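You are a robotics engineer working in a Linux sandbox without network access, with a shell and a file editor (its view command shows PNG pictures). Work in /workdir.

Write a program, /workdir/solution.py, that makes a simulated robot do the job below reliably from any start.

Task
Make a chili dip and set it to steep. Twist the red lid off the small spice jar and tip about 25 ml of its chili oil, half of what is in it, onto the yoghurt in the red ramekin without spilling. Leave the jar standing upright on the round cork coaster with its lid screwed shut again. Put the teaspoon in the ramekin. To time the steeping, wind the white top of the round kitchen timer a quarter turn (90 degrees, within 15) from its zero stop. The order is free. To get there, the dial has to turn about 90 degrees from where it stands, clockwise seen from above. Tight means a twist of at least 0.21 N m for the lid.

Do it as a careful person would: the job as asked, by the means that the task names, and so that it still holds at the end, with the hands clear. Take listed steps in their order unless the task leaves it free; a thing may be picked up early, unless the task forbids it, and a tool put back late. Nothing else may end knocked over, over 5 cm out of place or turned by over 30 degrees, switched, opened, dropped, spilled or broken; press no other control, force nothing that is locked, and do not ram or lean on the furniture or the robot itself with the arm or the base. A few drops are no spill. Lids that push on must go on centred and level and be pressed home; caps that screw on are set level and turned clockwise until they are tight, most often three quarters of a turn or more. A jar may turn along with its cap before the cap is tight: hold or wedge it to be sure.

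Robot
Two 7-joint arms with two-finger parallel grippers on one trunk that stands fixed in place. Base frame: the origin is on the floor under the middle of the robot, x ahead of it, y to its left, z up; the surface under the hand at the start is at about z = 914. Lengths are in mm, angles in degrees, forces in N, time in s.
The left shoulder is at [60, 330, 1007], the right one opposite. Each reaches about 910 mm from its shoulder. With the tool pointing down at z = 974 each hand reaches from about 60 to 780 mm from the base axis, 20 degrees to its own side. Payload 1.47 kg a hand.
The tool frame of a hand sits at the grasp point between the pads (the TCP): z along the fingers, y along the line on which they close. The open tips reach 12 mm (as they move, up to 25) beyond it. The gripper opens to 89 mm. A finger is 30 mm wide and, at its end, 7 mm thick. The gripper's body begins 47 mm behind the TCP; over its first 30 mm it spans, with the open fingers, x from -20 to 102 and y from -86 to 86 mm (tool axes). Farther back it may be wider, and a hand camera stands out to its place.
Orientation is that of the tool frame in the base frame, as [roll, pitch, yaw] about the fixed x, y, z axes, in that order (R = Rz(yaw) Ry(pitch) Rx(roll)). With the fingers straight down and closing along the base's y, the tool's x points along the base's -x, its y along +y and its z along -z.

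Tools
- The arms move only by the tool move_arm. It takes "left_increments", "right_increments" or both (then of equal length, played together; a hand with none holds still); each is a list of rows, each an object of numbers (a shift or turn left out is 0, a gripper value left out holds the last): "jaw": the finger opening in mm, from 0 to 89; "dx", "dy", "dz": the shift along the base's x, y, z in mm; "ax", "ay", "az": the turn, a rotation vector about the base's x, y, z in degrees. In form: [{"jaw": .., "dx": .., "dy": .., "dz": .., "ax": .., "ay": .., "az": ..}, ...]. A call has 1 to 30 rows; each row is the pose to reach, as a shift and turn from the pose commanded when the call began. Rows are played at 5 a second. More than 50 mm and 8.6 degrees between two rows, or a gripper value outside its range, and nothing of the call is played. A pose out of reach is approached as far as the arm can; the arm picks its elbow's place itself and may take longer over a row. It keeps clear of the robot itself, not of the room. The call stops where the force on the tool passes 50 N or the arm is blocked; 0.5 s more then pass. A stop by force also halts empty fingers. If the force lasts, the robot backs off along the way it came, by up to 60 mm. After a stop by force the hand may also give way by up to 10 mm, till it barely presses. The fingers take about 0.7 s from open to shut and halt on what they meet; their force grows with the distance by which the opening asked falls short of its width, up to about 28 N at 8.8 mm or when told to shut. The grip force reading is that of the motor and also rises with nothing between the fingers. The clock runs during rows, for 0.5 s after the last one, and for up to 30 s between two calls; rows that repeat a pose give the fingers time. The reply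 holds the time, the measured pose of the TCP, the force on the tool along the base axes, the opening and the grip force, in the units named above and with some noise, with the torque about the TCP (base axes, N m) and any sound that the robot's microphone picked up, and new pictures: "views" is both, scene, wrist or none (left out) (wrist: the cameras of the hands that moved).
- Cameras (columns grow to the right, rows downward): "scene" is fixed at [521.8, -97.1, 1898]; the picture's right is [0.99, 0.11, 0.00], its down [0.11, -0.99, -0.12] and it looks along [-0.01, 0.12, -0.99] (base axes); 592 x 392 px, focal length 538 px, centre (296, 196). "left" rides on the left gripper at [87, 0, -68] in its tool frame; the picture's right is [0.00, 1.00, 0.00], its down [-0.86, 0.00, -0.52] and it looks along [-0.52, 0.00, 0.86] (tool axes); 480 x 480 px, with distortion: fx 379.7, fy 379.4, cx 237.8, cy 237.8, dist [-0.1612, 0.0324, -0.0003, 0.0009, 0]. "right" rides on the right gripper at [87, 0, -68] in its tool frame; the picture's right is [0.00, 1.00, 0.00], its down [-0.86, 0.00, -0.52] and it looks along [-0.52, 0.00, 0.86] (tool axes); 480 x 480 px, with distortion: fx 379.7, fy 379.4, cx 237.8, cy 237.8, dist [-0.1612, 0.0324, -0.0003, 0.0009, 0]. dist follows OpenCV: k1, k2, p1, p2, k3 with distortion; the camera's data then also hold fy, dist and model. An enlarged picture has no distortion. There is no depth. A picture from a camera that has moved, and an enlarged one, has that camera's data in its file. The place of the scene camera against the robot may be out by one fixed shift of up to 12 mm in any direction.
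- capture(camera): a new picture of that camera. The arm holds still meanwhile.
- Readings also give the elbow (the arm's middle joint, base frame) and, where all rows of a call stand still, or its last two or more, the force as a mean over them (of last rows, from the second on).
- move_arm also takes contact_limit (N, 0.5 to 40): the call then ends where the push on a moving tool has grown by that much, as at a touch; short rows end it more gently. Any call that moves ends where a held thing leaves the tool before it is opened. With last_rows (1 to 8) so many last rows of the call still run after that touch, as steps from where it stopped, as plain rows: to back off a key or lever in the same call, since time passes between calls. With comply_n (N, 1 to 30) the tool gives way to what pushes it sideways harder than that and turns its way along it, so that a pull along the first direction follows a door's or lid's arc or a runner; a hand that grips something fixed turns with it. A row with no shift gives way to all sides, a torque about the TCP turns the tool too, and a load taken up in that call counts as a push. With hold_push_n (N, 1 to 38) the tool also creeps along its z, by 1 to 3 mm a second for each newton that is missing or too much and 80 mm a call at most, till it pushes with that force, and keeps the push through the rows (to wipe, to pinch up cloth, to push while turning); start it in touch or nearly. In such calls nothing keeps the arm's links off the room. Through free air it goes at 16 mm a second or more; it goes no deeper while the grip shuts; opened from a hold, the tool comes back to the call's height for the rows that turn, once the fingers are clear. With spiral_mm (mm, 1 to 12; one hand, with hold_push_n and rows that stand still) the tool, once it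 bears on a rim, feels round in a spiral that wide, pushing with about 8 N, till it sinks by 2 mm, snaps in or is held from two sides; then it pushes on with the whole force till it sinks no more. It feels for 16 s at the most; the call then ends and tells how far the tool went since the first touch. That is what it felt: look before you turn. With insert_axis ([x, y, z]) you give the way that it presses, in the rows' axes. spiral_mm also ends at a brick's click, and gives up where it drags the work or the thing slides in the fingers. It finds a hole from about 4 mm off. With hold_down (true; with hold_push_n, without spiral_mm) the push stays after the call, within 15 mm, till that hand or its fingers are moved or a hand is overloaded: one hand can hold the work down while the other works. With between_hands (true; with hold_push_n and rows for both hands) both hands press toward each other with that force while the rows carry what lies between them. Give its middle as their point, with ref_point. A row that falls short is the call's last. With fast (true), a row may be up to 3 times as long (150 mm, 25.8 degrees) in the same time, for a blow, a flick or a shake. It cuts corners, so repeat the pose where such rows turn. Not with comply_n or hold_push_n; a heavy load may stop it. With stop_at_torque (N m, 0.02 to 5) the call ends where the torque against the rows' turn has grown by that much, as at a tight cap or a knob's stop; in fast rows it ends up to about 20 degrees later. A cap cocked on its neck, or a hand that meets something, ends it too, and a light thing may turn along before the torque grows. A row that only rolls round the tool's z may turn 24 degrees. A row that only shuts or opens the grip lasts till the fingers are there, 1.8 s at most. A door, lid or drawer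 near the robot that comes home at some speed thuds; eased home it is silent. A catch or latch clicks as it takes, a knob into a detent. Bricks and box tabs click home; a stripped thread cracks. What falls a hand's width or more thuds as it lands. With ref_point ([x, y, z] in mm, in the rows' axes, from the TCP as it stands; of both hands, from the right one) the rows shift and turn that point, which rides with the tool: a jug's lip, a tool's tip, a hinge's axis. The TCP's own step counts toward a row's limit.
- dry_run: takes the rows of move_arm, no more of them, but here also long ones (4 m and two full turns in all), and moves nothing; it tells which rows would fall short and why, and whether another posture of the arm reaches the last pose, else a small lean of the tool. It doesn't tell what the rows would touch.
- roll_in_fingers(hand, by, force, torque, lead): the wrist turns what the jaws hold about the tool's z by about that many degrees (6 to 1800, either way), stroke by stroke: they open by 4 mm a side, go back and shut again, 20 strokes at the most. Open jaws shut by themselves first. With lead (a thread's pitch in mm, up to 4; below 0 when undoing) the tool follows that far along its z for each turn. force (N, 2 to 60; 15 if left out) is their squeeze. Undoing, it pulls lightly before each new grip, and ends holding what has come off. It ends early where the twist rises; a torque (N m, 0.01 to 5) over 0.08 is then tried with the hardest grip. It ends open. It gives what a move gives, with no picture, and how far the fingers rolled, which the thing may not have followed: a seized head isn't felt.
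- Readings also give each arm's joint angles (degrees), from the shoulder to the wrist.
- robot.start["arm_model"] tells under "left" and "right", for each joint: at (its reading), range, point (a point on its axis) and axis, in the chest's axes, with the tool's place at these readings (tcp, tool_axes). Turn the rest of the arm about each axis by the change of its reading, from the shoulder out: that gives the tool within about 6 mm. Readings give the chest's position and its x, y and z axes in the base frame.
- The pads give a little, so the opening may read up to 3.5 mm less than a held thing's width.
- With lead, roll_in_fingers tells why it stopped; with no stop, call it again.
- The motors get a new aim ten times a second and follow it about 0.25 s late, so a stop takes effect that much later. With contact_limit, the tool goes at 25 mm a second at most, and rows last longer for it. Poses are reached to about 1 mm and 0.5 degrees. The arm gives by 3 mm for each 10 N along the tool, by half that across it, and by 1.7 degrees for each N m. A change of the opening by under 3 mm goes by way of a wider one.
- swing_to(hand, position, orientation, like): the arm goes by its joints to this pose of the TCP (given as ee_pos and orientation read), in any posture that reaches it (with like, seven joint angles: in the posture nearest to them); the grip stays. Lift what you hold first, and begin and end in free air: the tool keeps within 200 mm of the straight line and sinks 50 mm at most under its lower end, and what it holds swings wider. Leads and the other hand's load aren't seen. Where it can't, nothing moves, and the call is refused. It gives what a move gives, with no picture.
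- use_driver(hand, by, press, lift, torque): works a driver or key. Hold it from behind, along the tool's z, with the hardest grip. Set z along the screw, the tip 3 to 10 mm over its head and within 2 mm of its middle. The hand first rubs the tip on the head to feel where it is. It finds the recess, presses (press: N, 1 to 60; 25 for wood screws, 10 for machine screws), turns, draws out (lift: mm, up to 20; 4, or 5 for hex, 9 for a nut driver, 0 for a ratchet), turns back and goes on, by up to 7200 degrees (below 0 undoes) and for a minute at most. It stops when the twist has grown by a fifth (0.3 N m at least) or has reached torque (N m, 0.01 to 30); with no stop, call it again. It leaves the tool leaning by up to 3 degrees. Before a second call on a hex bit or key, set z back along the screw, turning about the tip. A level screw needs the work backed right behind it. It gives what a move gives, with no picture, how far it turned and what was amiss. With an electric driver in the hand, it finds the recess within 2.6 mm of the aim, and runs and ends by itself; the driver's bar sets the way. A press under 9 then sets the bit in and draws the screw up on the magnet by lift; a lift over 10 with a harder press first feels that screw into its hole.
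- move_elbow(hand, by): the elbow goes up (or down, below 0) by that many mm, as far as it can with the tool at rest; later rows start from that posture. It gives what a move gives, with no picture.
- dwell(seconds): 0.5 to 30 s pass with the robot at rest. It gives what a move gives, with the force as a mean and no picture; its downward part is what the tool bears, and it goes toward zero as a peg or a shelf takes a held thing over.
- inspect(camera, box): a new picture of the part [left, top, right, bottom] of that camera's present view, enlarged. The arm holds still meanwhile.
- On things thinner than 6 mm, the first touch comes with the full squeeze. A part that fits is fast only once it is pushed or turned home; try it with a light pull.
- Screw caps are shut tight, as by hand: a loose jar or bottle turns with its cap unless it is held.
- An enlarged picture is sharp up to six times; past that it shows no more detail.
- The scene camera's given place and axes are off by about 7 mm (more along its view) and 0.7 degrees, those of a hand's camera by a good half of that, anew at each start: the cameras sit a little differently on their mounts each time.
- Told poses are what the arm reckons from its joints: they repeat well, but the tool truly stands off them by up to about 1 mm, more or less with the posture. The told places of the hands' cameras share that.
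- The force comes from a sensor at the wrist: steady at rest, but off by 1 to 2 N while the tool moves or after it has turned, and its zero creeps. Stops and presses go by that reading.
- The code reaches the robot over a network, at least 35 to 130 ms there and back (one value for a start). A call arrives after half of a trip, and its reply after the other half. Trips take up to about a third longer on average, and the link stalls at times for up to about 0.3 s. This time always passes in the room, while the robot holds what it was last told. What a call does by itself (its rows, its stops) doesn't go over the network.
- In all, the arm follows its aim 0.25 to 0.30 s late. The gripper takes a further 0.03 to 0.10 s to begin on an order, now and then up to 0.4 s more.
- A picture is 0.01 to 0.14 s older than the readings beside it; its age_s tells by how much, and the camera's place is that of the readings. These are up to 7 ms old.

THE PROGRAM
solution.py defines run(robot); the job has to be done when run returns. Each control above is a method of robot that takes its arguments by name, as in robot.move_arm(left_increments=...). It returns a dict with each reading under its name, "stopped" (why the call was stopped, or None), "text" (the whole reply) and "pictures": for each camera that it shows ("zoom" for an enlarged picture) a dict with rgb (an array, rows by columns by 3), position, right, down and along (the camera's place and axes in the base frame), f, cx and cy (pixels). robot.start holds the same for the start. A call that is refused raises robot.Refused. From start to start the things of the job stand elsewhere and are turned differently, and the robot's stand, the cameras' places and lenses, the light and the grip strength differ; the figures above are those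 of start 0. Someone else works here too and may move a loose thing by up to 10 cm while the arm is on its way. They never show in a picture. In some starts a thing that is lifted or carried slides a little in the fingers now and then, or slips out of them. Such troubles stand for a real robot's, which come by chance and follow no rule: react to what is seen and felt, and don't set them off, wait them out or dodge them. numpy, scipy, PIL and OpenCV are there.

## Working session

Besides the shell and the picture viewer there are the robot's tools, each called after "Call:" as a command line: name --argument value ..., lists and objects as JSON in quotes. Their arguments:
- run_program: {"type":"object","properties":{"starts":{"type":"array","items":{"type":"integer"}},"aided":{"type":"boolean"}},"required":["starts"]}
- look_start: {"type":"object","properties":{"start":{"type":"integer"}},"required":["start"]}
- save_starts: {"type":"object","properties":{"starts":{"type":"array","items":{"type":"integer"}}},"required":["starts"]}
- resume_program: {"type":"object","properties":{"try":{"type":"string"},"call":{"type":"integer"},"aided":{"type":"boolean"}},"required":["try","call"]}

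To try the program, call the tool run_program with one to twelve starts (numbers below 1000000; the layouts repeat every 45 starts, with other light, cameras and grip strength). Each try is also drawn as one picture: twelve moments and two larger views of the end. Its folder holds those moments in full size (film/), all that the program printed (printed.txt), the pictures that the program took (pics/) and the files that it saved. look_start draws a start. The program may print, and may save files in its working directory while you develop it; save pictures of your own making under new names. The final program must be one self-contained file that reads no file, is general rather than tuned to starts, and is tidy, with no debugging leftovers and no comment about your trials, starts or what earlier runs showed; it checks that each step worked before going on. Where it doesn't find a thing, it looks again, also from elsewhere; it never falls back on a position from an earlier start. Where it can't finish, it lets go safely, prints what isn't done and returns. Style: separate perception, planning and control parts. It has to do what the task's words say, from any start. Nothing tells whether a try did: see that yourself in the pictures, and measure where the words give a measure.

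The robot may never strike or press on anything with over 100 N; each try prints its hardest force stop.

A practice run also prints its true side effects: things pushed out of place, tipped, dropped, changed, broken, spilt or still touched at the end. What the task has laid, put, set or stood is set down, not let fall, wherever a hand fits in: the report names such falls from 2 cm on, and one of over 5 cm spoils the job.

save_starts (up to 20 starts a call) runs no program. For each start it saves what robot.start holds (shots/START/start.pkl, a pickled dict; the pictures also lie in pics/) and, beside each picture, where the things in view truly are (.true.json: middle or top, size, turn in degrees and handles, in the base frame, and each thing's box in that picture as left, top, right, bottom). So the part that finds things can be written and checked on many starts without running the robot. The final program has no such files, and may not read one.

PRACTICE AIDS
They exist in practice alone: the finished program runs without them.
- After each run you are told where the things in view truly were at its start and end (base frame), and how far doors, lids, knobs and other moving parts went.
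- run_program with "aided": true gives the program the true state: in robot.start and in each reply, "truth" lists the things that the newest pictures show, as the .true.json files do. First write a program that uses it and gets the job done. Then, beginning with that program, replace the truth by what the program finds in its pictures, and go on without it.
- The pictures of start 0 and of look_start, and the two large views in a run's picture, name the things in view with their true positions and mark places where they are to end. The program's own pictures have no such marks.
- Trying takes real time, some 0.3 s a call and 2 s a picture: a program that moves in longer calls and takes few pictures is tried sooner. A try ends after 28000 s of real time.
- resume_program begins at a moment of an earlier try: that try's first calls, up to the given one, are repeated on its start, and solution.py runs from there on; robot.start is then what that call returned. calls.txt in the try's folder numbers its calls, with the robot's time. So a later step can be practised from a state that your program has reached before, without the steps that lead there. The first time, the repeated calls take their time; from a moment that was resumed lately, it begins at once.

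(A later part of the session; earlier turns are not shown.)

```bash
cd /workdir; wc -l src/*.py; cat dev/build.sh; cat src/p6_task.py
```

```text
  136 src/p0_geometry.py
  188 src/p1_camera.py
  269 src/p2_things.py
  119 src/p3_measure.py
  455 src/p4_plan.py
  199 src/p5_control.py
  807 src/p6_task.py
 2173 total
#!/bin/bash
cd /workdir; cat src/p*.py > solution.py; [ "$1" = final ] || cat dev/log.py "$@" >> solution.py; python3 -c "import solution"


# ======================================================================================
# The job: knowing where things are
# ======================================================================================

# Poses of the left hand as (x, y, z, yaw, lean); the right hand mirrors them.
PARKING = (270, 400, 1250, 70, 0)
VIEWPOINTS = ((420, 60, 1230, 20, -5), (470, 170, 1250, 100, -20), (500, 120, 1260, 165, -35),
              (520, 300, 1300, 185, -35), (440, 250, 1240, 250, -10), (350, 330, 1230, 20, 0))
TOUR_SHIFTS = ((0, 0, 0, 0, 0), (-45, -55, 15, 15, 0))
PARKED_JOINTS = (25.0, -39.0, -17.0, 99.0, -13.0, 119.0, -106.0)
STANDING_BY = Pose(np.array([350.0, -520.0, 1210.0]), tool_axes(-75.0, 45.0))
# The room that each thing takes, as columns: place along its x, radius and height.
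BULKS = {JAR: [(0, JAR_RADIUS, JAR_TOP)],
         LYING_JAR: [(along, 28, 2 * JAR_RADIUS) for along in (20, 50, 80)],
         LID: [(0, LID_RADIUS, LID_HEIGHT)],
         RAMEKIN: [(0, RAMEKIN_RADIUS, RAMEKIN_TOP)],
         TIMER: [(0, TIMER_RADIUS, TIMER_TOP)],
         COASTER: [(0, COASTER_RADIUS, COASTER_TOP)],
         SPOON: [(along, 20, 14) for along in (-50, -17, 17, 50)]}


def mirrored(hand, x, y, z, yaw, lean):
    return Pose(np.array([x, y * SIDES[hand], z], float), tool_axes(yaw * SIDES[hand], lean))


def park(arm):
    """Take the hand out of the other's way, with its elbow in the usual place."""
    if arm.name == JAR_HAND and arm.holds("jar", "open jar"):
        arm.travel(STANDING_BY)
    else:
        arm.travel(mirrored(arm.name, *PARKING))
        if not arm.load:
            arm.take_posture(PARKED_JOINTS)


class Counter:
    """Where the things of the job and the clutter stand, kept up to date by looking."""

    def __init__(self, rig):
        self.rig, self.places, self.clutter = rig, {}, np.zeros((0, 4))
        self.ruled_out = {thing: [] for thing in BULKS}

    def survey(self):
        """Look over the counter with both hands, and calibrate their cameras on it."""
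        arms, views = self.rig.arms, self.tour()
        mounts = calibrate_mounts(views)
        for arm in arms.values():
            arm.mount = mounts[arm.name]
            arm.tint = counter_tint([view for view in views if view.camera == arm.name])
        views = [view.calibrated(mounts[view.camera], arms[view.camera].tint) for view in views]
        for thing in (COASTER, RAMEKIN, TIMER, SPOON):
            self.note(thing, views)
        if not self.note(JAR, views):
            self.note(LYING_JAR, views)
        clutter = clutter_columns(views)
        for x, y, radius, _ in self.obstacles().columns:
            clutter = clutter[np.linalg.norm(clutter[:, :2] - (x, y), axis=1) > radius + 15.0]
        self.clutter, self.rig.crown = clutter, plant_crown(views)

    def tour(self, shift=TOUR_SHIFTS[0]):
        """Views of the whole counter, from each hand that holds no jar."""
        views = []
        for arm in reversed(self.rig.arms.values()):
            park(arm)
        for arm in self.rig.arms.values():
            if not arm.holds("jar", "open jar"):
                for viewpoint in np.add(VIEWPOINTS, shift):
                    arm.travel(mirrored(arm.name, *viewpoint))
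                    views.append(arm.look())
                park(arm)
        return views

    def note(self, thing, views, area=THING_AREA, ruled_out=()):
        """Find the thing in the views and keep its place."""
        place, coaster = find(thing, views, area, COUNTER_Z, ruled_out), self.places.get(COASTER)
        if (place and coaster and thing.name == "jar"
                and level_distance(place.p, coaster.p) < COASTER_RADIUS):
            place = find(thing, views, area, COUNTER_Z + COASTER_TOP, ruled_out)
        if place:
            self.places[thing] = place
        return place

    def note_near(self, thing, view):
        """Find the thing about its last place; one that is partly hidden counts only there."""
        last = self.places[thing]
        place = self.note(thing, [view], area_round(last.p, 140.0 if thing.is_round else 200.0))
        if place:
            return place
        place, agreed = refit(thing, [view], last)
        return last if agreed > 0.5 and place.is_near(last, 5.0, 4.0) else None

    def look_again(self, thing, arm):
        """The thing's place in a new picture, or None; its round neighbours are noted too."""
        view = arm.look()
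        for other, place in list(self.places.items()):
            if other is not thing and other.is_round and view.inside(view.project(place.p)):
                self.note_near(other, view)
        return self.note_near(thing, view)

    def clear_look(self, arm, middle, radius, axes):
        return clear_look(arm.name, middle, radius, axes, arm.opening, arm.load, self.obstacles())

    def look_round(self, thing, arm):
        """Look on all sides of the thing's last place, and rule that out if it doesn't show."""
        middle, axes = self.places[thing].p + 20 * UP, arm.aim.R
        for bearing in (0, 120, 240):
            pose = self.clear_look(arm, middle + 60 * heading(bearing), 110.0, axes)
            if arm.can_reach(pose):
                arm.travel(pose)
                if self.look_again(thing, arm):
                    return
        self.ruled_out[thing].append(self.places.pop(thing))

    def search(self, *forms):
        """Which of these forms of a thing is there. If none is known, the hands look over the
        counter, and if need be once more from other places."""
        found = next((thing for thing in forms if thing in self.places), None)
        for shift in TOUR_SHIFTS:
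            if found is None:
                views = self.tour(shift)
                found = next((thing for thing in forms
                              if self.note(thing, views, ruled_out=self.ruled_out[thing])), None)
        return found

    def place_of(self, thing):
        if not self.search(thing):
            raise Trouble(f"the {thing.name} was not found")
        return self.places[thing]

    def obstacles(self, *left_out):
        """All that a hand has to keep clear of."""
        things = [(*place.to_base([along, 0, 0])[:2], radius, place.p[2] + height)
                  for thing, place in self.places.items() if thing not in left_out
                  for along, radius, height in BULKS[thing]]
        return Obstacles(np.vstack([self.clutter, np.reshape(things, (-1, 4))]), self.rig.crown)


# ======================================================================================
# The job: moves that its steps share
# ======================================================================================

class Work:
    def __init__(self, rig, counter):
        self.rig, self.counter = rig, counter

    def choose(self, options, busy=None):
        """The cheapest of the options that its arm can get to; a busy arm makes way for it."""
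        for option in sorted(options, key=lambda option: option.cost)[:8]:
            arm = self.rig.arms[option.hand]
            if busy not in (None, arm):
                park(busy)
            if arm.can_reach(option.pose):
                return arm, option
        raise Trouble("no pose within reach was found")

    def approach(self, thing, options_for, looks):
        """Come up to the best pose at a thing by way of the looks, each of which turns that
        pose into one to look from. Starts over whenever the thing is not where it was.
        Returns the arm and the pose."""
        arm, unseen_at = None, None
        for _ in range(6):
            place = self.counter.place_of(thing)
            arm, option = self.choose(options_for(place), arm)
            relative = place.seeing(option.pose)
            for look in looks:
                pose = within_reach(arm.name, look(place, place.carrying(relative)))
                if arm.load or look is looks[0]:
                    arm.travel(pose, None if arm.load else 89.0)
                else:
                    arm.open(option.opening)
                    if arm.feel(pose, 6.0):
                        raise Trouble(f"the {arm.name} hand met something above the {thing.name}")
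                seen = self.counter.look_again(thing, arm)
                if not seen and look is looks[0]:
                    self.counter.look_round(thing, arm)
                elif not seen:
                    # Found twice at one place from afar, it is only hidden from here.
                    seen = place if unseen_at and unseen_at.is_near(place, 5.0, 4.0) else None
                    unseen_at = place
                if not (seen and seen.is_near(place, 12.0, 8.0)):
                    break
                place = seen
            else:
                return arm, place.carrying(relative)
        raise Trouble(f"the {thing.name} could not be approached")

    @staticmethod
    def grasp(arm, pose, name, width):
        """Go the last bit to the pose and shut the fingers on something of that width."""
        if arm.feel(pose, 6.0):
            raise Trouble(f"the {arm.name} hand met something at the {name}")
        arm.shut_on(name, width)

    @staticmethod
    def set_down(arm, goal):
        """Lower the load until it bears on what lies under it, and let go of it there."""
        arm.travel(goal.shifted(25 * UP))
        if not arm.feel(goal.shifted(-12 * UP), 3.0, 1.5) or arm.aim.p[2] > goal.p[2] + 12.0:
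            raise Trouble(f"the {arm.load.name} found nothing level to stand on")
        arm.open(arm.opening + 8.0)
        arm.rise(25.0)
        arm.rise(50.0, 15.0)

    def put_aside(self, arm, suits=lambda pose: True):
        """Set the load down on a free part of the counter, in a pose of the hand that suits;
        returns that place."""
        obstacles = self.counter.obstacles()
        spot = free_spot(obstacles)
        options = resting_options(arm.name, arm.load, spot, obstacles)
        _, option = self.choose([option for option in options if suits(option.pose)])
        self.set_down(arm, option.pose)
        park(arm)
        return Pose(spot, np.eye(3))

    def free_hands(self):
        """Set down what is still held. An open jar that cannot be stood up stays in the hand."""
        for arm in self.rig.arms.values():
            if arm.holds("open jar"):
                park(arm)
        for arm in self.rig.arms.values():
            if arm.load and not arm.holds("open jar"):
                self.put_aside(arm)

    def withdraw(self):
        """Take the empty hands back from whatever they were at."""
        for arm in self.rig.arms.values():
            if not arm.load and arm.aim.p[2] < STATION.p[2] + 110.0:
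                arm.open(min(89.0, max(arm.opening + 15.0, 30.0)))
                arm.move(within_reach(arm.name, arm.aim.advanced(-100.0)), 10.0)
            if not arm.load:
                park(arm)


# ======================================================================================
# The job: the jar
# ======================================================================================

OIL_WANTED, OIL_PER_DEGREE, FIRST_TILT, LAST_TILT = 25.0, 2.2, 81.0, 93.0
THREAD_LEAD, THREAD_TURN, TIGHT_TWIST = 4.0, 285.0, 0.29
LID_RISE, LID_ON_RIM = THREAD_LEAD * THREAD_TURN / 360.0, 9.5
GIVE_PER_NEWTON = 0.35
STATION_GATE = Pose(np.array([400.0, -80.0, 1160.0]), tool_axes(-8.0, 45.0))
LID_REST = Pose(np.array([340.0, 330.0, 1100.0]), tool_axes(250.0))


class JarWork(Work):
    """The jar is opened and shut at a station in the air, where the jar hand holds it."""

    def __init__(self, rig, counter):
        super().__init__(rig, counter)
        self.lid_arm, self.jar_arm = rig.arms[LID_HAND], rig.arms[JAR_HAND]
        self.lid_on, self.tight = True, True
        self.felt_offset = np.zeros(3)
        self.yoghurt_level, self.tilt = None, None

    @property
    def foot(self):
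        """The foot of the jar at the station, corrected by what the lid hand has felt."""
        return self.jar_arm.pose.to_base(self.jar_arm.load.pose.p) + self.felt_offset

    @property
    def at_station(self):
        """The jar hand sinks a little each time the lid is pressed on, and may stay so."""
        return self.jar_arm.aim.is_near(STATION, 45.0, 6.0)

    # ---------------------------------------------------------------- to and from the station

    def present(self):
        """Bring the jar to the station from wherever it is."""
        for arm in self.rig.arms.values():
            if arm.holds("lying jar"):
                self.lay_handily(arm)
        if not self.jar_arm.load:
            if not self.lid_on:
                raise Trouble("the open jar is no longer in the hand")
            self.felt_offset = np.zeros(3)
            if self.lid_arm.load or self.counter.search(JAR, LYING_JAR) is JAR:
                self.fetch_standing()
            else:
                self.fetch_lying()
        if not self.at_station:
            self.jar_arm.travel(STATION_GATE)
            self.jar_arm.move(STATION, 8.0)
        self.jar_arm.check_grip(HELD_JAR)

    def fetch_standing(self):
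        arm, counter = self.lid_arm, self.counter
        if not arm.load:
            _, grip = self.approach(JAR, lambda jar: lid_options(jar.p, counter.obstacles(JAR)),
                                    above(75, 28))
            self.grasp(arm, grip, "jar's lid", 2 * LID_RADIUS)
            arm.hold("jar", counter.places.pop(JAR))
        lean = -Pose(arm.aim.p, arm.load.resting).swing[1]
        arm.travel(lid_grip(STATION.carrying(JAR_IN_FINGERS).p, HANDOVER_YAW, lean))
        arm.settle()
        self.jar_arm.travel(STATION_GATE, 89.0)
        self.jar_arm.move(STATION.advanced(-70.0), 25.0)
        self.grasp(self.jar_arm, STATION, "jar", 2 * JAR_RADIUS - 1.0)
        self.jar_arm.hold("jar", STATION.carrying(JAR_IN_FINGERS), FINGERS_DOWN)
        arm.open(60.0)

    def lift_lying(self, name, **choice):
        counter = self.counter
        arm, grip = self.approach(
            LYING_JAR, lambda jar: lying_jar_options(jar, counter.obstacles(LYING_JAR), **choice),
            above(130, 90))
        self.grasp(arm, grip, "jar", 2 * JAR_RADIUS - 1.0)
        arm.hold(name, counter.places.pop(LYING_JAR).carrying(JAR_WHEN_LYING))
        return arm

    def fetch_lying(self):
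        """A jar that lies awkwardly for the jar hand is first laid down another way."""
        counter = self.counter
        option, = lying_jar_options(counter.place_of(LYING_JAR), counter.obstacles(LYING_JAR))
        if option.cost > 100.0 or np.linalg.norm(option.pose.swing) > 1.2:
            self.lay_handily(self.lift_lying("lying jar", hands=SIDES, flips=(0.0, 180.0)))
< truncated lines 330-483 >
...ith which the lid hand turns clockwise."""
        self.rig.wait(0.7)
        return -self.lid_arm.torque @ self.lid_arm.aim.R[:, 2]

    def tighten_lid(self):
        """Turn the lid, stroke by stroke, until it takes the full twist; returns the angle."""
        arm, turned = self.lid_arm, 0.0
        for _ in range(3):
            self.grip_lid_squarely(HANDOVER_YAW + 90.0)
            winding = arm.winding
            stopped = arm.play(spiral(arm.aim, 145.0, THREAD_LEAD, 5.0), stop_at_torque=0.2)
            for _ in range(8 if stopped else 0):
                if self.twist() > TIGHT_TWIST:
                    return turned + winding - arm.winding
                arm.follow(spiral(arm.aim, 4.0, THREAD_LEAD, 2.0))
            turned += winding - arm.winding
        raise Trouble("the lid did not get tight")

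    # ---------------------------------------------------------------- the oil

    def read_level(self):
        place = self.counter.places[RAMEKIN]
        view = self.jar_arm.look_closely(place.p + 35 * UP, 62.0)
        seen = self.counter.note_near(RAMEKIN, view)
        if not seen or level_distance(seen.p, place.p) > 8.0:
            raise Trouble("the ramekin is not where it was")
        return fill_height(view, seen)

    def tip(self, yaw, tilt):
        """Tip the jar slowly to that tilt, let the oil run, and come back. The ramekin is
        hidden behind the jar meanwhile, unless it has been moved."""
        arm, ramekin, watching = self.jar_arm, self.counter.places[RAMEKIN], self.jar_arm.aim
        tipping = [pour_pose(ramekin, yaw, angle, arm.load.pose)
                   for angle in np.linspace(66.0, tilt, 20)]
        arm.move(tipping[0], 8.0)
        try:
            seen = self.counter.note(RAMEKIN, [arm.look()])
            if seen and level_distance(seen.p, ramekin.p) > 12.0:
                raise Trouble("the ramekin is not under the jar")
            arm.follow(tipping)
            self.rig.wait(7.0)
            self.tilt = tilt
            arm.follow(tipping[::-2])
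            self.rig.wait(1.0)
        finally:
            arm.move(tipping[0], 4.0)
            arm.move(watching, 8.0)

    # ---------------------------------------------------------------- the steps

    def open(self):
        for thing in (RAMEKIN, COASTER):
            self.counter.place_of(thing)
        self.present()
        self.take_lid_off()

    def pour(self):
        """Tip the jar a little farther each time, until the level has risen far enough."""
        arm, counter = self.jar_arm, self.counter
        if not arm.holds("open jar"):
            raise Trouble("there is no open jar to pour from")
        self.lid_arm.travel(LID_REST)
        if self.at_station:
            arm.move(STATION_GATE, 8.0)
        _, pose = self.approach(
            RAMEKIN, lambda ramekin: pour_options(ramekin, arm.load, counter.obstacles(RAMEKIN)),
            above(0))
        if self.yoghurt_level is None:
            self.yoghurt_level = self.read_level()
        if self.tilt is None:
            self.tip(pose.yaw, FIRST_TILT)
        while True:
            missing = OIL_WANTED - OIL_PER_MM * (self.read_level() - self.yoghurt_level)
            if missing < 2.5:
                return
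            if self.tilt >= LAST_TILT:
                raise Trouble("too little oil shows in the ramekin")
            self.tip(pose.yaw, min(LAST_TILT, self.tilt + min(5.0, missing / OIL_PER_DEGREE)))

    def shut(self):
        """Screw the lid on. One that went on badly before is first taken off again."""
        arm = self.lid_arm
        if self.tight:
            return
        if not (self.lid_on or arm.holds("lid")):
            self.fetch_lid()
        self.present()
        if self.lid_on:
            self.take_lid_off()
        self.seat_lid()
        arm.follow(spiral(arm.aim, 190.0, axis_point=self.foot), hold_push_n=5.0,
                   stop_at_torque=0.3)
        if self.tighten_lid() < 30.0:
            raise Trouble("the lid is tight too soon to sit level")
        self.tight = True

    def stand_on_coaster(self):
        arm, counter = self.lid_arm, self.counter
        if not arm.holds("jar"):
            self.hand_back()
        _, goal = self.approach(
            COASTER,
            lambda coaster: resting_options(arm.name, arm.load, coaster.p + COASTER_TOP * UP,
                                            counter.obstacles(COASTER)),
            [lambda coaster, pose: counter.clear_look(arm, coaster.p, 60.0, pose.R)] + above(25))
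        self.set_down(arm, goal)
        counter.places[JAR] = Pose(counter.places[COASTER].p + COASTER_TOP * UP, np.eye(3))
        arm.open(89.0)
        if self.lid_on and not counter.look_again(JAR, arm):
            counter.look_round(JAR, arm)
        park(arm)
        if (counter.search(JAR, LYING_JAR) is not JAR
                or level_distance(counter.places[JAR].p, counter.place_of(COASTER).p) > 22.0):
            raise Trouble("the jar does not stand on the coaster")


# ======================================================================================
# The job: the teaspoon
# ======================================================================================

class SpoonWork(Work):
    def __init__(self, rig, counter):
        super().__init__(rig, counter)
        self.cornered, self.let_go = False, False

    def pick_up(self):
        """Pinch the spoon with the fingertips just clear of the counter."""
        counter = self.counter
        arm, grip = self.approach(
            SPOON,
            lambda spoon: spoon_options(spoon, counter.obstacles(SPOON), self.rig.free_hands,
                                        self.cornered),
            above(130, 40))
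        width = spoon_width(counter.places[SPOON].to_local(grip.p)[0])
        touched = arm.feel(grip.shifted(12 * UP), 4.0) or arm.feel(grip.shifted(-5 * UP), 3.0, 1.0)
        self.cornered = touched and arm.aim.p[2] > grip.p[2] + 5.0
        if self.cornered or not touched:
            raise Trouble("the fingertips did not find the counter beside the teaspoon")
        arm.move(arm.aim.shifted((0.6 + fingertip(width) - fingertip(arm.opening)) * UP))
        arm.shut_on("teaspoon", width, 6.0)
        arm.hold("teaspoon", counter.places.pop(SPOON))
        return arm

    def shows_in_ramekin(self, arm):
        """Whether the handle shows over the rim, and no spoon lies on the counter there."""
        counter = self.counter
        for winding in (80.0, 120.0, 45.0):
            middle = counter.place_of(RAMEKIN).p + RAMEKIN_TOP * UP
            pose = counter.clear_look(arm, middle, 100.0,
                                      tool_axes(yaw_for(arm.name, middle, winding)))
            if not arm.can_reach(pose):
                continue
            arm.travel(pose, 89.0)
            view = arm.look()
            ramekin = counter.note_near(RAMEKIN, view) or counter.places[RAMEKIN]
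            if counter.note(SPOON, [view], area_round(ramekin.p, 120.0)):
                return False
            if handle_over_rim(view, ramekin):
                return True
        return False

    def is_in_ramekin(self):
        """The hand that is nearest to the ramekin looks, and the other keeps out of its way."""
        arm = self.rig.free_arm_near(self.counter.place_of(RAMEKIN).p)
        for other in self.rig.arms.values():
            if other is not arm:
                park(other)
        shows = self.shows_in_ramekin(arm)
        park(arm)
        return shows

    def lower_into_ramekin(self, arm):
        counter = self.counter
        _, goal = self.approach(
            RAMEKIN,
            lambda ramekin: spoon_rest_options(arm.name, arm.winding, ramekin, arm.load,
                                               counter.obstacles(RAMEKIN)),
            [lambda ramekin, pose: counter.clear_look(arm, ramekin.p + 40 * UP, 55.0,
                                                      tool_axes(pose.yaw))] + above(50))
        arm.feel(goal.shifted(-5 * UP), 1.5, 2.0)
        self.let_go = True
        arm.open(20.0)
        arm.move(arm.aim.advanced(-35.0), 8.0)
        arm.open(89.0)

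    def put_in_ramekin(self):
        """A spoon that was let go over the ramekin, or is nowhere else, is looked for there."""
        holders = [arm for arm in self.rig.arms.values() if arm.holds("teaspoon")]
        if not holders and (self.let_go or not self.counter.search(SPOON)) and self.is_in_ramekin():
            return
        self.let_go = False
        arm = holders[0] if holders else self.pick_up()
        if not is_handy(arm.load.pose):
            self.put_aside(arm)
            arm = self.pick_up()
        self.lower_into_ramekin(arm)
        if not self.is_in_ramekin():
            raise Trouble("the teaspoon is not in the ramekin")


# ======================================================================================
# The job: the timer
# ======================================================================================

DIAL_WANTED, DIAL_TOLERANCE, DIAL_SLACK = 93.0, 7.0, 3.0


class TimerWork(Work):
    """A timer under a plant's leaves is slid out to be wound, and slid back afterwards."""

    def __init__(self, rig, counter):
        super().__init__(rig, counter)
        self.dial, self.home = 0.0, None

    def carry(self, arm, goal):
        """Take the timer by its dial just clear of the counter to the goal, and let go."""
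        start, places = arm.aim, self.counter.places
        arm.shut_on("dial", 2 * TIMER_RADIUS)
        arm.hold("timer", places[TIMER])
        try:
            arm.move(start.shifted(SLIDING_LIFT * UP), 3.0)
            arm.feel(goal.shifted(SLIDING_LIFT * UP), 5.0, 10.0)
        finally:
            arm.feel(Pose(at_height(arm.aim.p, goal.p[2] - 5.0), goal.R), 3.0, 1.5)
            places[TIMER] = places[TIMER].shifted(at_height(arm.aim.p - start.p, 0.0))
            arm.open(SLIDING_OPENING)

    def slide_to(self, spot, pauses=()):
        """The fingers open at each pause on the way, so that a leaf caught in them gets free."""
        counter = self.counter
        arm, grip = self.approach(
            TIMER,
            lambda timer: sliding_options(timer, spot, counter.obstacles(TIMER),
                                          self.rig.free_hands),
            behind(110, 35))
        way = spot - counter.places[TIMER].p
        if arm.feel(grip, 6.0):
            raise Trouble(f"the {arm.name} hand met something at the dial")
        for stage in [pause * unit(way) for pause in pauses if pause < np.linalg.norm(way)] + [way]:
            self.carry(arm, grip.shifted(stage))
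        arm.move(within_reach(arm.name, arm.aim.advanced(-110.0)), 10.0)
        seen = counter.look_again(TIMER, arm)
        park(arm)
        if not seen or level_distance(seen.p, spot) > 18.0:
            raise Trouble("the timer is not where it was to be slid")

    def read_dial(self, arm):
        """Look round the timer for its index mark, and read the dial there."""
        timer = self.counter.place_of(TIMER)
        for pose in dial_looks(arm.name, timer, self.rig.crown):
            if not arm.can_reach(pose):
                continue
            arm.travel(pose, 89.0)
            view = arm.look_closely(timer.p + DIAL_FOOT * UP, 55.0)
            seen = self.counter.note(TIMER, [view])
            mark = index_mark(view, seen) if seen else None
            if mark is not None:
                return dial_reading(view, seen, mark, self.dial)
        print("The dial could not be read; its turn is reckoned from the wrist's.")
        return self.dial

    def turn_dial(self, angle):
        """Turn the top while pressing down on it, so that the base stays where it is."""
        counter = self.counter
        arm, grip = self.approach(
            TIMER,
            lambda timer: dial_options(timer, counter.obstacles(TIMER), self.rig.free_hands, angle),
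            above(95, 28))
        self.grasp(arm, grip, "dial", 2 * TIMER_RADIUS)
        arm.play([arm.aim] * 10, hold_push_n=12.0)
        yaw = arm.aim.yaw
        arm.play(spiral(arm.aim, angle, step=4.0), hold_push_n=12.0, stop_at_torque=0.5)
        self.dial += wrap(yaw - arm.aim.yaw)
        arm.move(arm.aim.shifted(3 * UP))
        arm.open(89.0)
        arm.rise(35.0)
        return arm

    def wind(self):
        timer = self.counter.place_of(TIMER)
        if leaves_round(timer.p, 86.0, self.rig.crown) > 30.0:
            self.home = self.home or timer
            self.slide_to(open_spot(timer, self.counter.obstacles(TIMER)), (20.0, 45.0, 70.0))
        if abs(DIAL_WANTED - self.dial) > DIAL_TOLERANCE:
            angle = DIAL_WANTED - self.dial
            arm = self.turn_dial(angle + math.copysign(DIAL_SLACK, angle))
        else:
            arm = self.rig.free_arm_near(timer.p)
        self.dial = self.read_dial(arm)
        park(arm)
        if abs(DIAL_WANTED - self.dial) > DIAL_TOLERANCE:
            raise Trouble(f"the dial stands at {self.dial:.0f} degrees")

    def put_back(self):
        """It stops a little short of its old place, to which the tips of the leaves hang down."""
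        if self.home:
            away = unit(at_height(self.home.p - self.rig.crown.middle, 0.0))
            self.slide_to(self.home.p + 27.0 * away)


# ======================================================================================
# The job as a whole
# ======================================================================================

def attempt(work, step, tries=4):
    """Try a step until it succeeds; each step goes on from wherever it broke off."""
    for count in range(tries + 1):
        try:
            if count > 0:
                work.withdraw()
            if count < tries:
                step()
                return True
        except (Trouble, ValueError, work.rig.robot.Refused) as trouble:
            print(f"Trouble: {trouble}")
    return False


def run(robot):
    rig = Rig(robot)
    counter = Counter(rig)
    jar, spoon, timer = (kind(rig, counter) for kind in (JarWork, SpoonWork, TimerWork))
    if not attempt(jar, counter.survey):
        print("Not done: anything, because the counter could not be looked over")
        return
    steps = [("opening the jar", jar, jar.open),
             ("pouring the oil", jar, jar.pour),
             ("screwing the lid on", jar, jar.shut),
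             ("standing the jar on the coaster", jar, jar.stand_on_coaster),
             ("letting go of the jar and its lid", jar, jar.free_hands),
             ("putting the teaspoon in the ramekin", spoon, spoon.put_in_ramekin),
             ("letting go of the teaspoon", spoon, spoon.free_hands),
             ("winding the timer", timer, timer.wind),
             ("putting the timer back", timer, timer.put_back)]
    undone = [name for name, work, step in steps if not attempt(work, step)]
    print("Not done: " + "; ".join(undone) if undone else "The chili dip is steeping.")
```

```bash
cd /workdir; cat src/p5_control.py
```

```text
# ======================================================================================
# Control
# ======================================================================================

class Trouble(Exception):
    """A step did not go as planned."""


class Arm:
    """One arm with its hand and camera. The aim is the pose last commanded."""

    def __init__(self, rig, name):
        self.rig, self.robot, self.name = rig, rig.robot, name
        self.aim = self.pose
        self.mount, self.tint = None, None
        self.load = None

    def reading(self, name):
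        return self.rig.reply[f"{self.name}_{name}"]

    @property
    def pose(self):
        axes = Rotation.from_euler("xyz", self.reading("orientation"), degrees=True).as_matrix()
        return Pose(np.array(self.reading("ee_pos"), float), axes)

    @property
    def opening(self):
        return self.reading("gripper_width")

    @property
    def torque(self):
        return np.array(self.reading("ft_torque"), float)

    @property
    def winding(self):
        """The wrist's winding, counted on past 0 or 360 where the last joint says so."""
        winding = winding_of(self.name, self.aim)
        return winding + 360.0 * round((self.reading("joint angles")[6] + 180.0 - winding) / 360.0)

    def rows(self, poses, opening=None):
        """The poses as rows for the robot; their turns count on past half a circle."""
        rows, last = [], np.zeros(3)
        for pose in poses:
            rotation = turn_of(pose.R @ self.aim.R.T)
            if rotation @ last < -90.0 ** 2:
                rotation = rotation - 360.0 * unit(rotation)
            step, last = np.r_[pose.p - self.aim.p, rotation], rotation
            rows.append(dict(zip(("dx", "dy", "dz", "ax", "ay", "az"), map(float, step))))
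            if opening is not None:
                rows[-1]["jaw"] = float(opening)
        return {f"{self.name}_increments": rows}

    def play(self, poses, opening=None, **options):
        """Go through the poses; returns whether the robot stopped at something on the way."""
        for first in range(0, len(poses), 30):
            part = poses[first:first + 30]
            reply = self.rig.reply = self.robot.move_arm(**self.rows(part, opening), **options)
            short = "out of reach" in reply["text"] and not self.pose.is_near(part[-1], 3.0, 2.0)
            exact = not (reply["stopped"] or short or "hold_push_n" in options)
            self.aim = part[-1] if exact else self.pose
            self.rig.check()
            if reply["stopped"]:
                return True
            if short:
                raise Trouble(f"the {self.name} hand could not reach its pose")
        return False

    def follow(self, poses, opening=None, **options):
        if self.play(poses, opening, **options):
            raise Trouble(f"the {self.name} hand was stopped: {self.rig.reply['stopped']}")

    def move(self, goal, step=15.0, opening=None):
        self.follow(blend(self.aim, goal, step, min(6.0, step / 2)), opening)

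    def feel(self, goal, limit, step=5.0):
        """Move slowly toward the goal; returns whether the hand touched something first."""
        return self.play(blend(self.aim, goal, step, 3.0), contact_limit=limit)

    def route_to(self, goal):
        return route(self.name, self.aim, goal, self.winding, hand_points(self.opening, self.load),
                     self.load.step if self.load else 45.0, self.rig.crown)

    def travel(self, goal, opening=None):
        self.follow(self.route_to(goal), opening)

    def can_reach(self, goal):
        poses = self.route_to(goal)
        picked = poses[::-math.ceil(len(poses) / 30)][::-1]
        return "fall short" not in self.robot.dry_run(**self.rows(picked))["text"]

    def swing_round(self, goal):
        """Go straight to a pose nearby, turning the wrist the way that avoids its stop."""
        self.follow(sweep(self.name, self.aim, goal, self.winding, 30.0) or [goal])

    def take_posture(self, joints):
        """Bring an arm that has strayed far from these joint angles back, at the same pose."""
        if np.abs(np.subtract(self.reading("joint angles"), joints)).max() > 35.0:
            self.aim = self.pose
            self.rig.reply = self.robot.swing_to(
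                hand=self.name, position=self.reading("ee_pos"),
                orientation=self.reading("orientation"), like=list(joints))
            self.rig.check()

    def rise(self, height, step=8.0):
        self.move(within_reach(self.name, self.aim.shifted(height * UP)), step)

    def settle(self):
        """Come to rest in free air, and take up any gap between the aim and the true pose."""
        goal = self.aim
        self.rig.wait(0.5)
        if not self.pose.is_near(goal, 1.5, 1.0):
            self.aim = self.pose
            self.move(goal)
            self.rig.wait(0.5)

    def open(self, opening):
        self.load = None
        self.follow([self.aim] * 2, opening)

    def shut_on(self, name, width, tolerance=3.0):
        """Shut the fingers with all their force, and check that they met that width."""
        opening = self.opening
        self.follow([self.aim] * 3, 0.0)
        if abs(self.opening - width) > tolerance:
            self.open(min(89.0, opening))
            raise Trouble(f"the {self.name} hand missed the {name}")

    def hold(self, name, place, resting=None):
        """Take note that the fingers have centred and hold the thing that has this pose."""
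        pose = self.aim.seeing(place)
        self.load = Load(name, Pose(pose.p * [1, 0, 1], pose.R),
                         self.aim.R if resting is None else resting)

    def holds(self, *names):
        return bool(self.load) and self.load.name in names

    def steady_force(self):
        self.rig.wait(0.7)
        return np.array(self.reading("ft_force"), float)

    def view_of(self, picture, load):
        return View(picture, self.name, self.mount, self.tint,
                    [self.pose.to_base(part) for part in parts_in_sight(self.opening, load)])

    def picture(self):
        self.settle()
        return self.robot.capture(camera=self.name)["pictures"][self.name]

    def look(self):
        return self.view_of(self.picture(), self.load)

    def look_closely(self, point, radius):
        """An enlarged picture of what lies within that radius of a point."""
        view = self.look()
        half = radius / view.mm_per_pixel(point)
        middle = np.clip(view.project(point), half, view.size - half)
        box = [int(value) for value in np.r_[middle - half, middle + half].clip(0, view.size[0])]
        reply = self.robot.inspect(camera=self.name, box=box)
        return self.view_of(reply["pictures"]["zoom"], self.load)

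    def check_grip(self, thing):
        """Look at the load, and take note if it has slid along the pads."""
        held = refit_held(thing, self.view_of(self.picture(), None), self.pose, self.load.pose)
        if held and np.linalg.norm(held.p - self.load.pose.p) > 2.5:
            self.load.pose = held


class Rig:
    """The robot, its newest readings, its two arms, and the leaves that their routes avoid."""

    def __init__(self, robot):
        self.robot, self.reply, self.crown = robot, robot.start, NO_CROWN
        self.arms = {name: Arm(self, name) for name in SIDES}

    @property
    def free_hands(self):
        return [name for name, arm in self.arms.items() if not arm.load]

    def free_arm_near(self, point):
        if not self.free_hands:
            raise Trouble("no hand is free")
        return self.arms[min(self.free_hands,
                             key=lambda hand: level_distance(point, SHOULDERS[hand]))]

    def check(self):
        """Some stops change the aim of both arms. Fingers that have shut have lost their load."""
        if "now the measured" in self.reply["text"]:
            for arm in self.arms.values():
                arm.aim = arm.pose
        for arm in self.arms.values():
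            if arm.load and arm.opening < arm.load.least_opening:
                lost, arm.load = arm.load, None
                raise Trouble(f"the {lost.name} slipped out of the {arm.name} hand")

    def wait(self, seconds):
        self.reply = self.robot.dwell(seconds=seconds)
        self.check()
```

```bash
cd /workdir; sed -n 326,490p src/p6_task.py
```

```text
        """The lid hand takes the jar from the station; by the body unless the lid is tight."""
        arm, counter = self.lid_arm, self.counter
        if arm.load:
            park(self.jar_arm)
            self.put_aside(arm)
        best = cheapest(lid_options(counter.place_of(COASTER).p + COASTER_TOP * UP,
                                    counter.obstacles(COASTER)))
        self.present()
        self.reach_for_lid()
        depth, width = (0.0, 2 * LID_RADIUS) if self.tight else (24.0, 2 * JAR_RADIUS - 1.0)
        arm.swing_round(lid_grip(self.foot, HANDOVER_YAW, -best.pose.swing[1]))
        self.grasp(arm, arm.aim.shifted(-depth * UP), "jar", width)
        arm.hold("jar", Pose(self.foot, np.eye(3)))
        self.jar_arm.open(89.0)
        self.jar_arm.move(STATION.advanced(-70.0))
        self.jar_arm.move(STATION_GATE, 25.0)
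        park(self.jar_arm)

    # ---------------------------------------------------------------- the lid

    def reach_for_lid(self):
        """Bring the open lid hand round the lid."""
        arm, grip = self.lid_arm, lid_grip(self.foot, HANDOVER_YAW)
        if np.linalg.norm(arm.aim.to_base(PAD_TIPS) - self.foot - LID_MIDDLE * UP) < 15.0:
            arm.open(58.0)
            return
        arm.travel(grip.shifted(45 * UP), 70.0)
        if arm.feel(grip, 6.0):
            raise Trouble("the lid hand met something at the lid")

    def grip_lid_squarely(self, yaw):
        """Grip the lid from that side and give way to the force along the closing line, so
        that the wrist comes onto the lid's axis."""
        arm = self.lid_arm
        self.reach_for_lid()
        arm.swing_round(lid_grip(self.foot, yaw))
        arm.settle()
        before = arm.steady_force()
        arm.shut_on("lid", 2 * LID_RADIUS)
        for _ in range(4):
            push = (arm.steady_force() - before) @ arm.aim.R[:, 1]
            if abs(push) < 1.0:
                break
            arm.move(arm.aim.shifted(GIVE_PER_NEWTON * push * arm.aim.R[:, 1]))
        self.felt_offset += at_height(arm.aim.p - self.foot, 0.0)

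    def take_lid_off(self):
        arm = self.lid_arm
        self.grip_lid_squarely(HANDOVER_YAW)
        for _ in range(3):
            self.grip_lid_squarely(HANDOVER_YAW - 90.0)
            self.tight = False
            arm.follow(spiral(arm.aim, -THREAD_TURN, THREAD_LEAD))
            seat = arm.aim
            if not arm.feel(seat.shifted(25 * UP), 7.0, 2.5):
                arm.hold("lid", Pose(self.foot + (25.0 + LID_RISE) * UP, np.eye(3)))
                self.lid_on, self.jar_arm.load.name = False, "open jar"
                return
            arm.move(seat)
        raise Trouble("the lid did not come off")

    def pick_up_lid(self, options_for):
        """Grip the lid where it lies; returns whether its open side is up."""
        arm, counter = self.lid_arm, self.counter
        _, grip = self.approach(
            LID, lambda lid: options_for(lid.p - LID_FOOT * UP, counter.obstacles(LID)),
            above(90, 30))
        hollow = is_hollow(arm.look(), counter.places[LID])
        self.grasp(arm, grip, "lid", 2 * LID_RADIUS)
        arm.hold("lid", counter.places.pop(LID).shifted(-LID_FOOT * UP))
        return hollow

    def swing_lid(self, yaw):
        """Give the held lid a quarter turn and set it down; returns its place as a jar's foot."""
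        arm, middle = self.lid_arm, self.lid_arm.load.pose.to_base(LID_MIDDLE * UP)
        place = at_height(arm.aim.to_base(middle), COUNTER_Z + 35.0)
        swing = [Pose.placing(middle, place, pose.R) for pose in lid_swing(place, yaw)]
        arm.move(swing[0], 8.0)
        arm.follow(swing)
        arm.feel(arm.aim.shifted(-30 * UP), 2.5, 1.5)
        arm.open(50.0)
        return at_height(place, COUNTER_Z + LID_RADIUS - LID_MIDDLE)

    def turn_lid_over(self):
        """Two quarter turns, between which the lid stands on its edge inside the fingers."""
        arm = self.lid_arm
        self.pick_up_lid(swing_options)
        yaw = arm.aim.yaw
        foot = self.swing_lid(yaw)
        arm.follow(lid_swing(foot, yaw)[::-1])
        arm.shut_on("lid", 2 * LID_RADIUS)
        arm.hold("lid", Pose(foot, np.eye(3)))
        self.counter.places[LID] = Pose(at_height(self.swing_lid(yaw), COUNTER_Z), np.eye(3))
        arm.rise(40.0)
        park(arm)

    def fetch_lid(self):
        """Pick up a lid that has been lost. One that can't be taken top up and straight from
        above is first brought to a free spot."""
        arm = self.lid_arm
        park(self.jar_arm)
        for _ in range(3):
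            hollow = self.pick_up_lid(lid_options)
            if not hollow and np.linalg.norm(arm.aim.swing) < 2.0:
                arm.travel(LID_REST)
                return
            self.counter.places[LID] = self.put_aside(arm)
            if hollow:
                self.turn_lid_over()
        raise Trouble("the lid could not be picked up top up")

    def lid_offset(self):
        """How far the held lid seems to be from where its thread begins."""
        arm = self.lid_arm
        return arm.pose.to_base(arm.load.pose.p) - self.foot - LID_RISE * UP

    def press_lid(self, yaw):
        """Lower the lid toward the neck and press on it; returns the side on which it bears."""
        arm = self.lid_arm
        seat = Pose.placing(arm.load.pose.p, self.foot + LID_RISE * UP, tool_axes(yaw))
        arm.move(seat.shifted(22 * UP))
        arm.settle()
        unloaded = arm.torque
        arm.feel(seat, 4.0, 1.5)
        arm.play([arm.aim] * 12, hold_push_n=6.0)
        return heading(yaw_of(np.cross(UP, arm.torque - unloaded)))

    def seat_lid(self):
        """Put the lid over the neck. While it bears on the rim, try where the neck is likeliest."""
        arm, yaw, rim = self.lid_arm, HANDOVER_YAW - 90.0 + THREAD_TURN, LID_ON_RIM
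        arm.travel(lid_grip(self.foot + 100 * UP, yaw))
        arm.check_grip(HELD_LID)
        first_offset, taps = self.felt_offset, []
        for _ in range(10):
            bearing, offset = self.press_lid(yaw), self.lid_offset()
            if offset[2] < rim - LID_ON_RIM / 2:
                self.felt_offset = self.felt_offset + offset / 2
                self.lid_on, self.jar_arm.load.name, arm.load = True, "jar", None
                return
            rim = max(rim, offset[2])
            arm.rise(12.0)
            taps.append((at_height(self.felt_offset + offset - first_offset, 0.0), bearing))
            self.felt_offset = first_offset + likeliest_neck(taps)
        raise Trouble("the lid did not go over the jar's neck")

    def twist(self):
        """The torque with which the lid hand turns clockwise."""
        self.rig.wait(0.7)
        return -self.lid_arm.torque @ self.lid_arm.aim.R[:, 2]

    def tighten_lid(self):
        """Turn the lid, stroke by stroke, until it takes the full twist; returns the angle."""
        arm, turned = self.lid_arm, 0.0
        for _ in range(3):
            self.grip_lid_squarely(HANDOVER_YAW + 90.0)
            winding = arm.winding
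            stopped = arm.play(spiral(arm.aim, 145.0, THREAD_LEAD, 5.0), stop_at_torque=0.2)
            for _ in range(8 if stopped else 0):
                if self.twist() > TIGHT_TWIST:
                    return turned + winding - arm.winding
                arm.follow(spiral(arm.aim, 4.0, THREAD_LEAD, 2.0))
            turned += winding - arm.winding
        raise Trouble("the lid did not get tight")

    # ---------------------------------------------------------------- the oil
```

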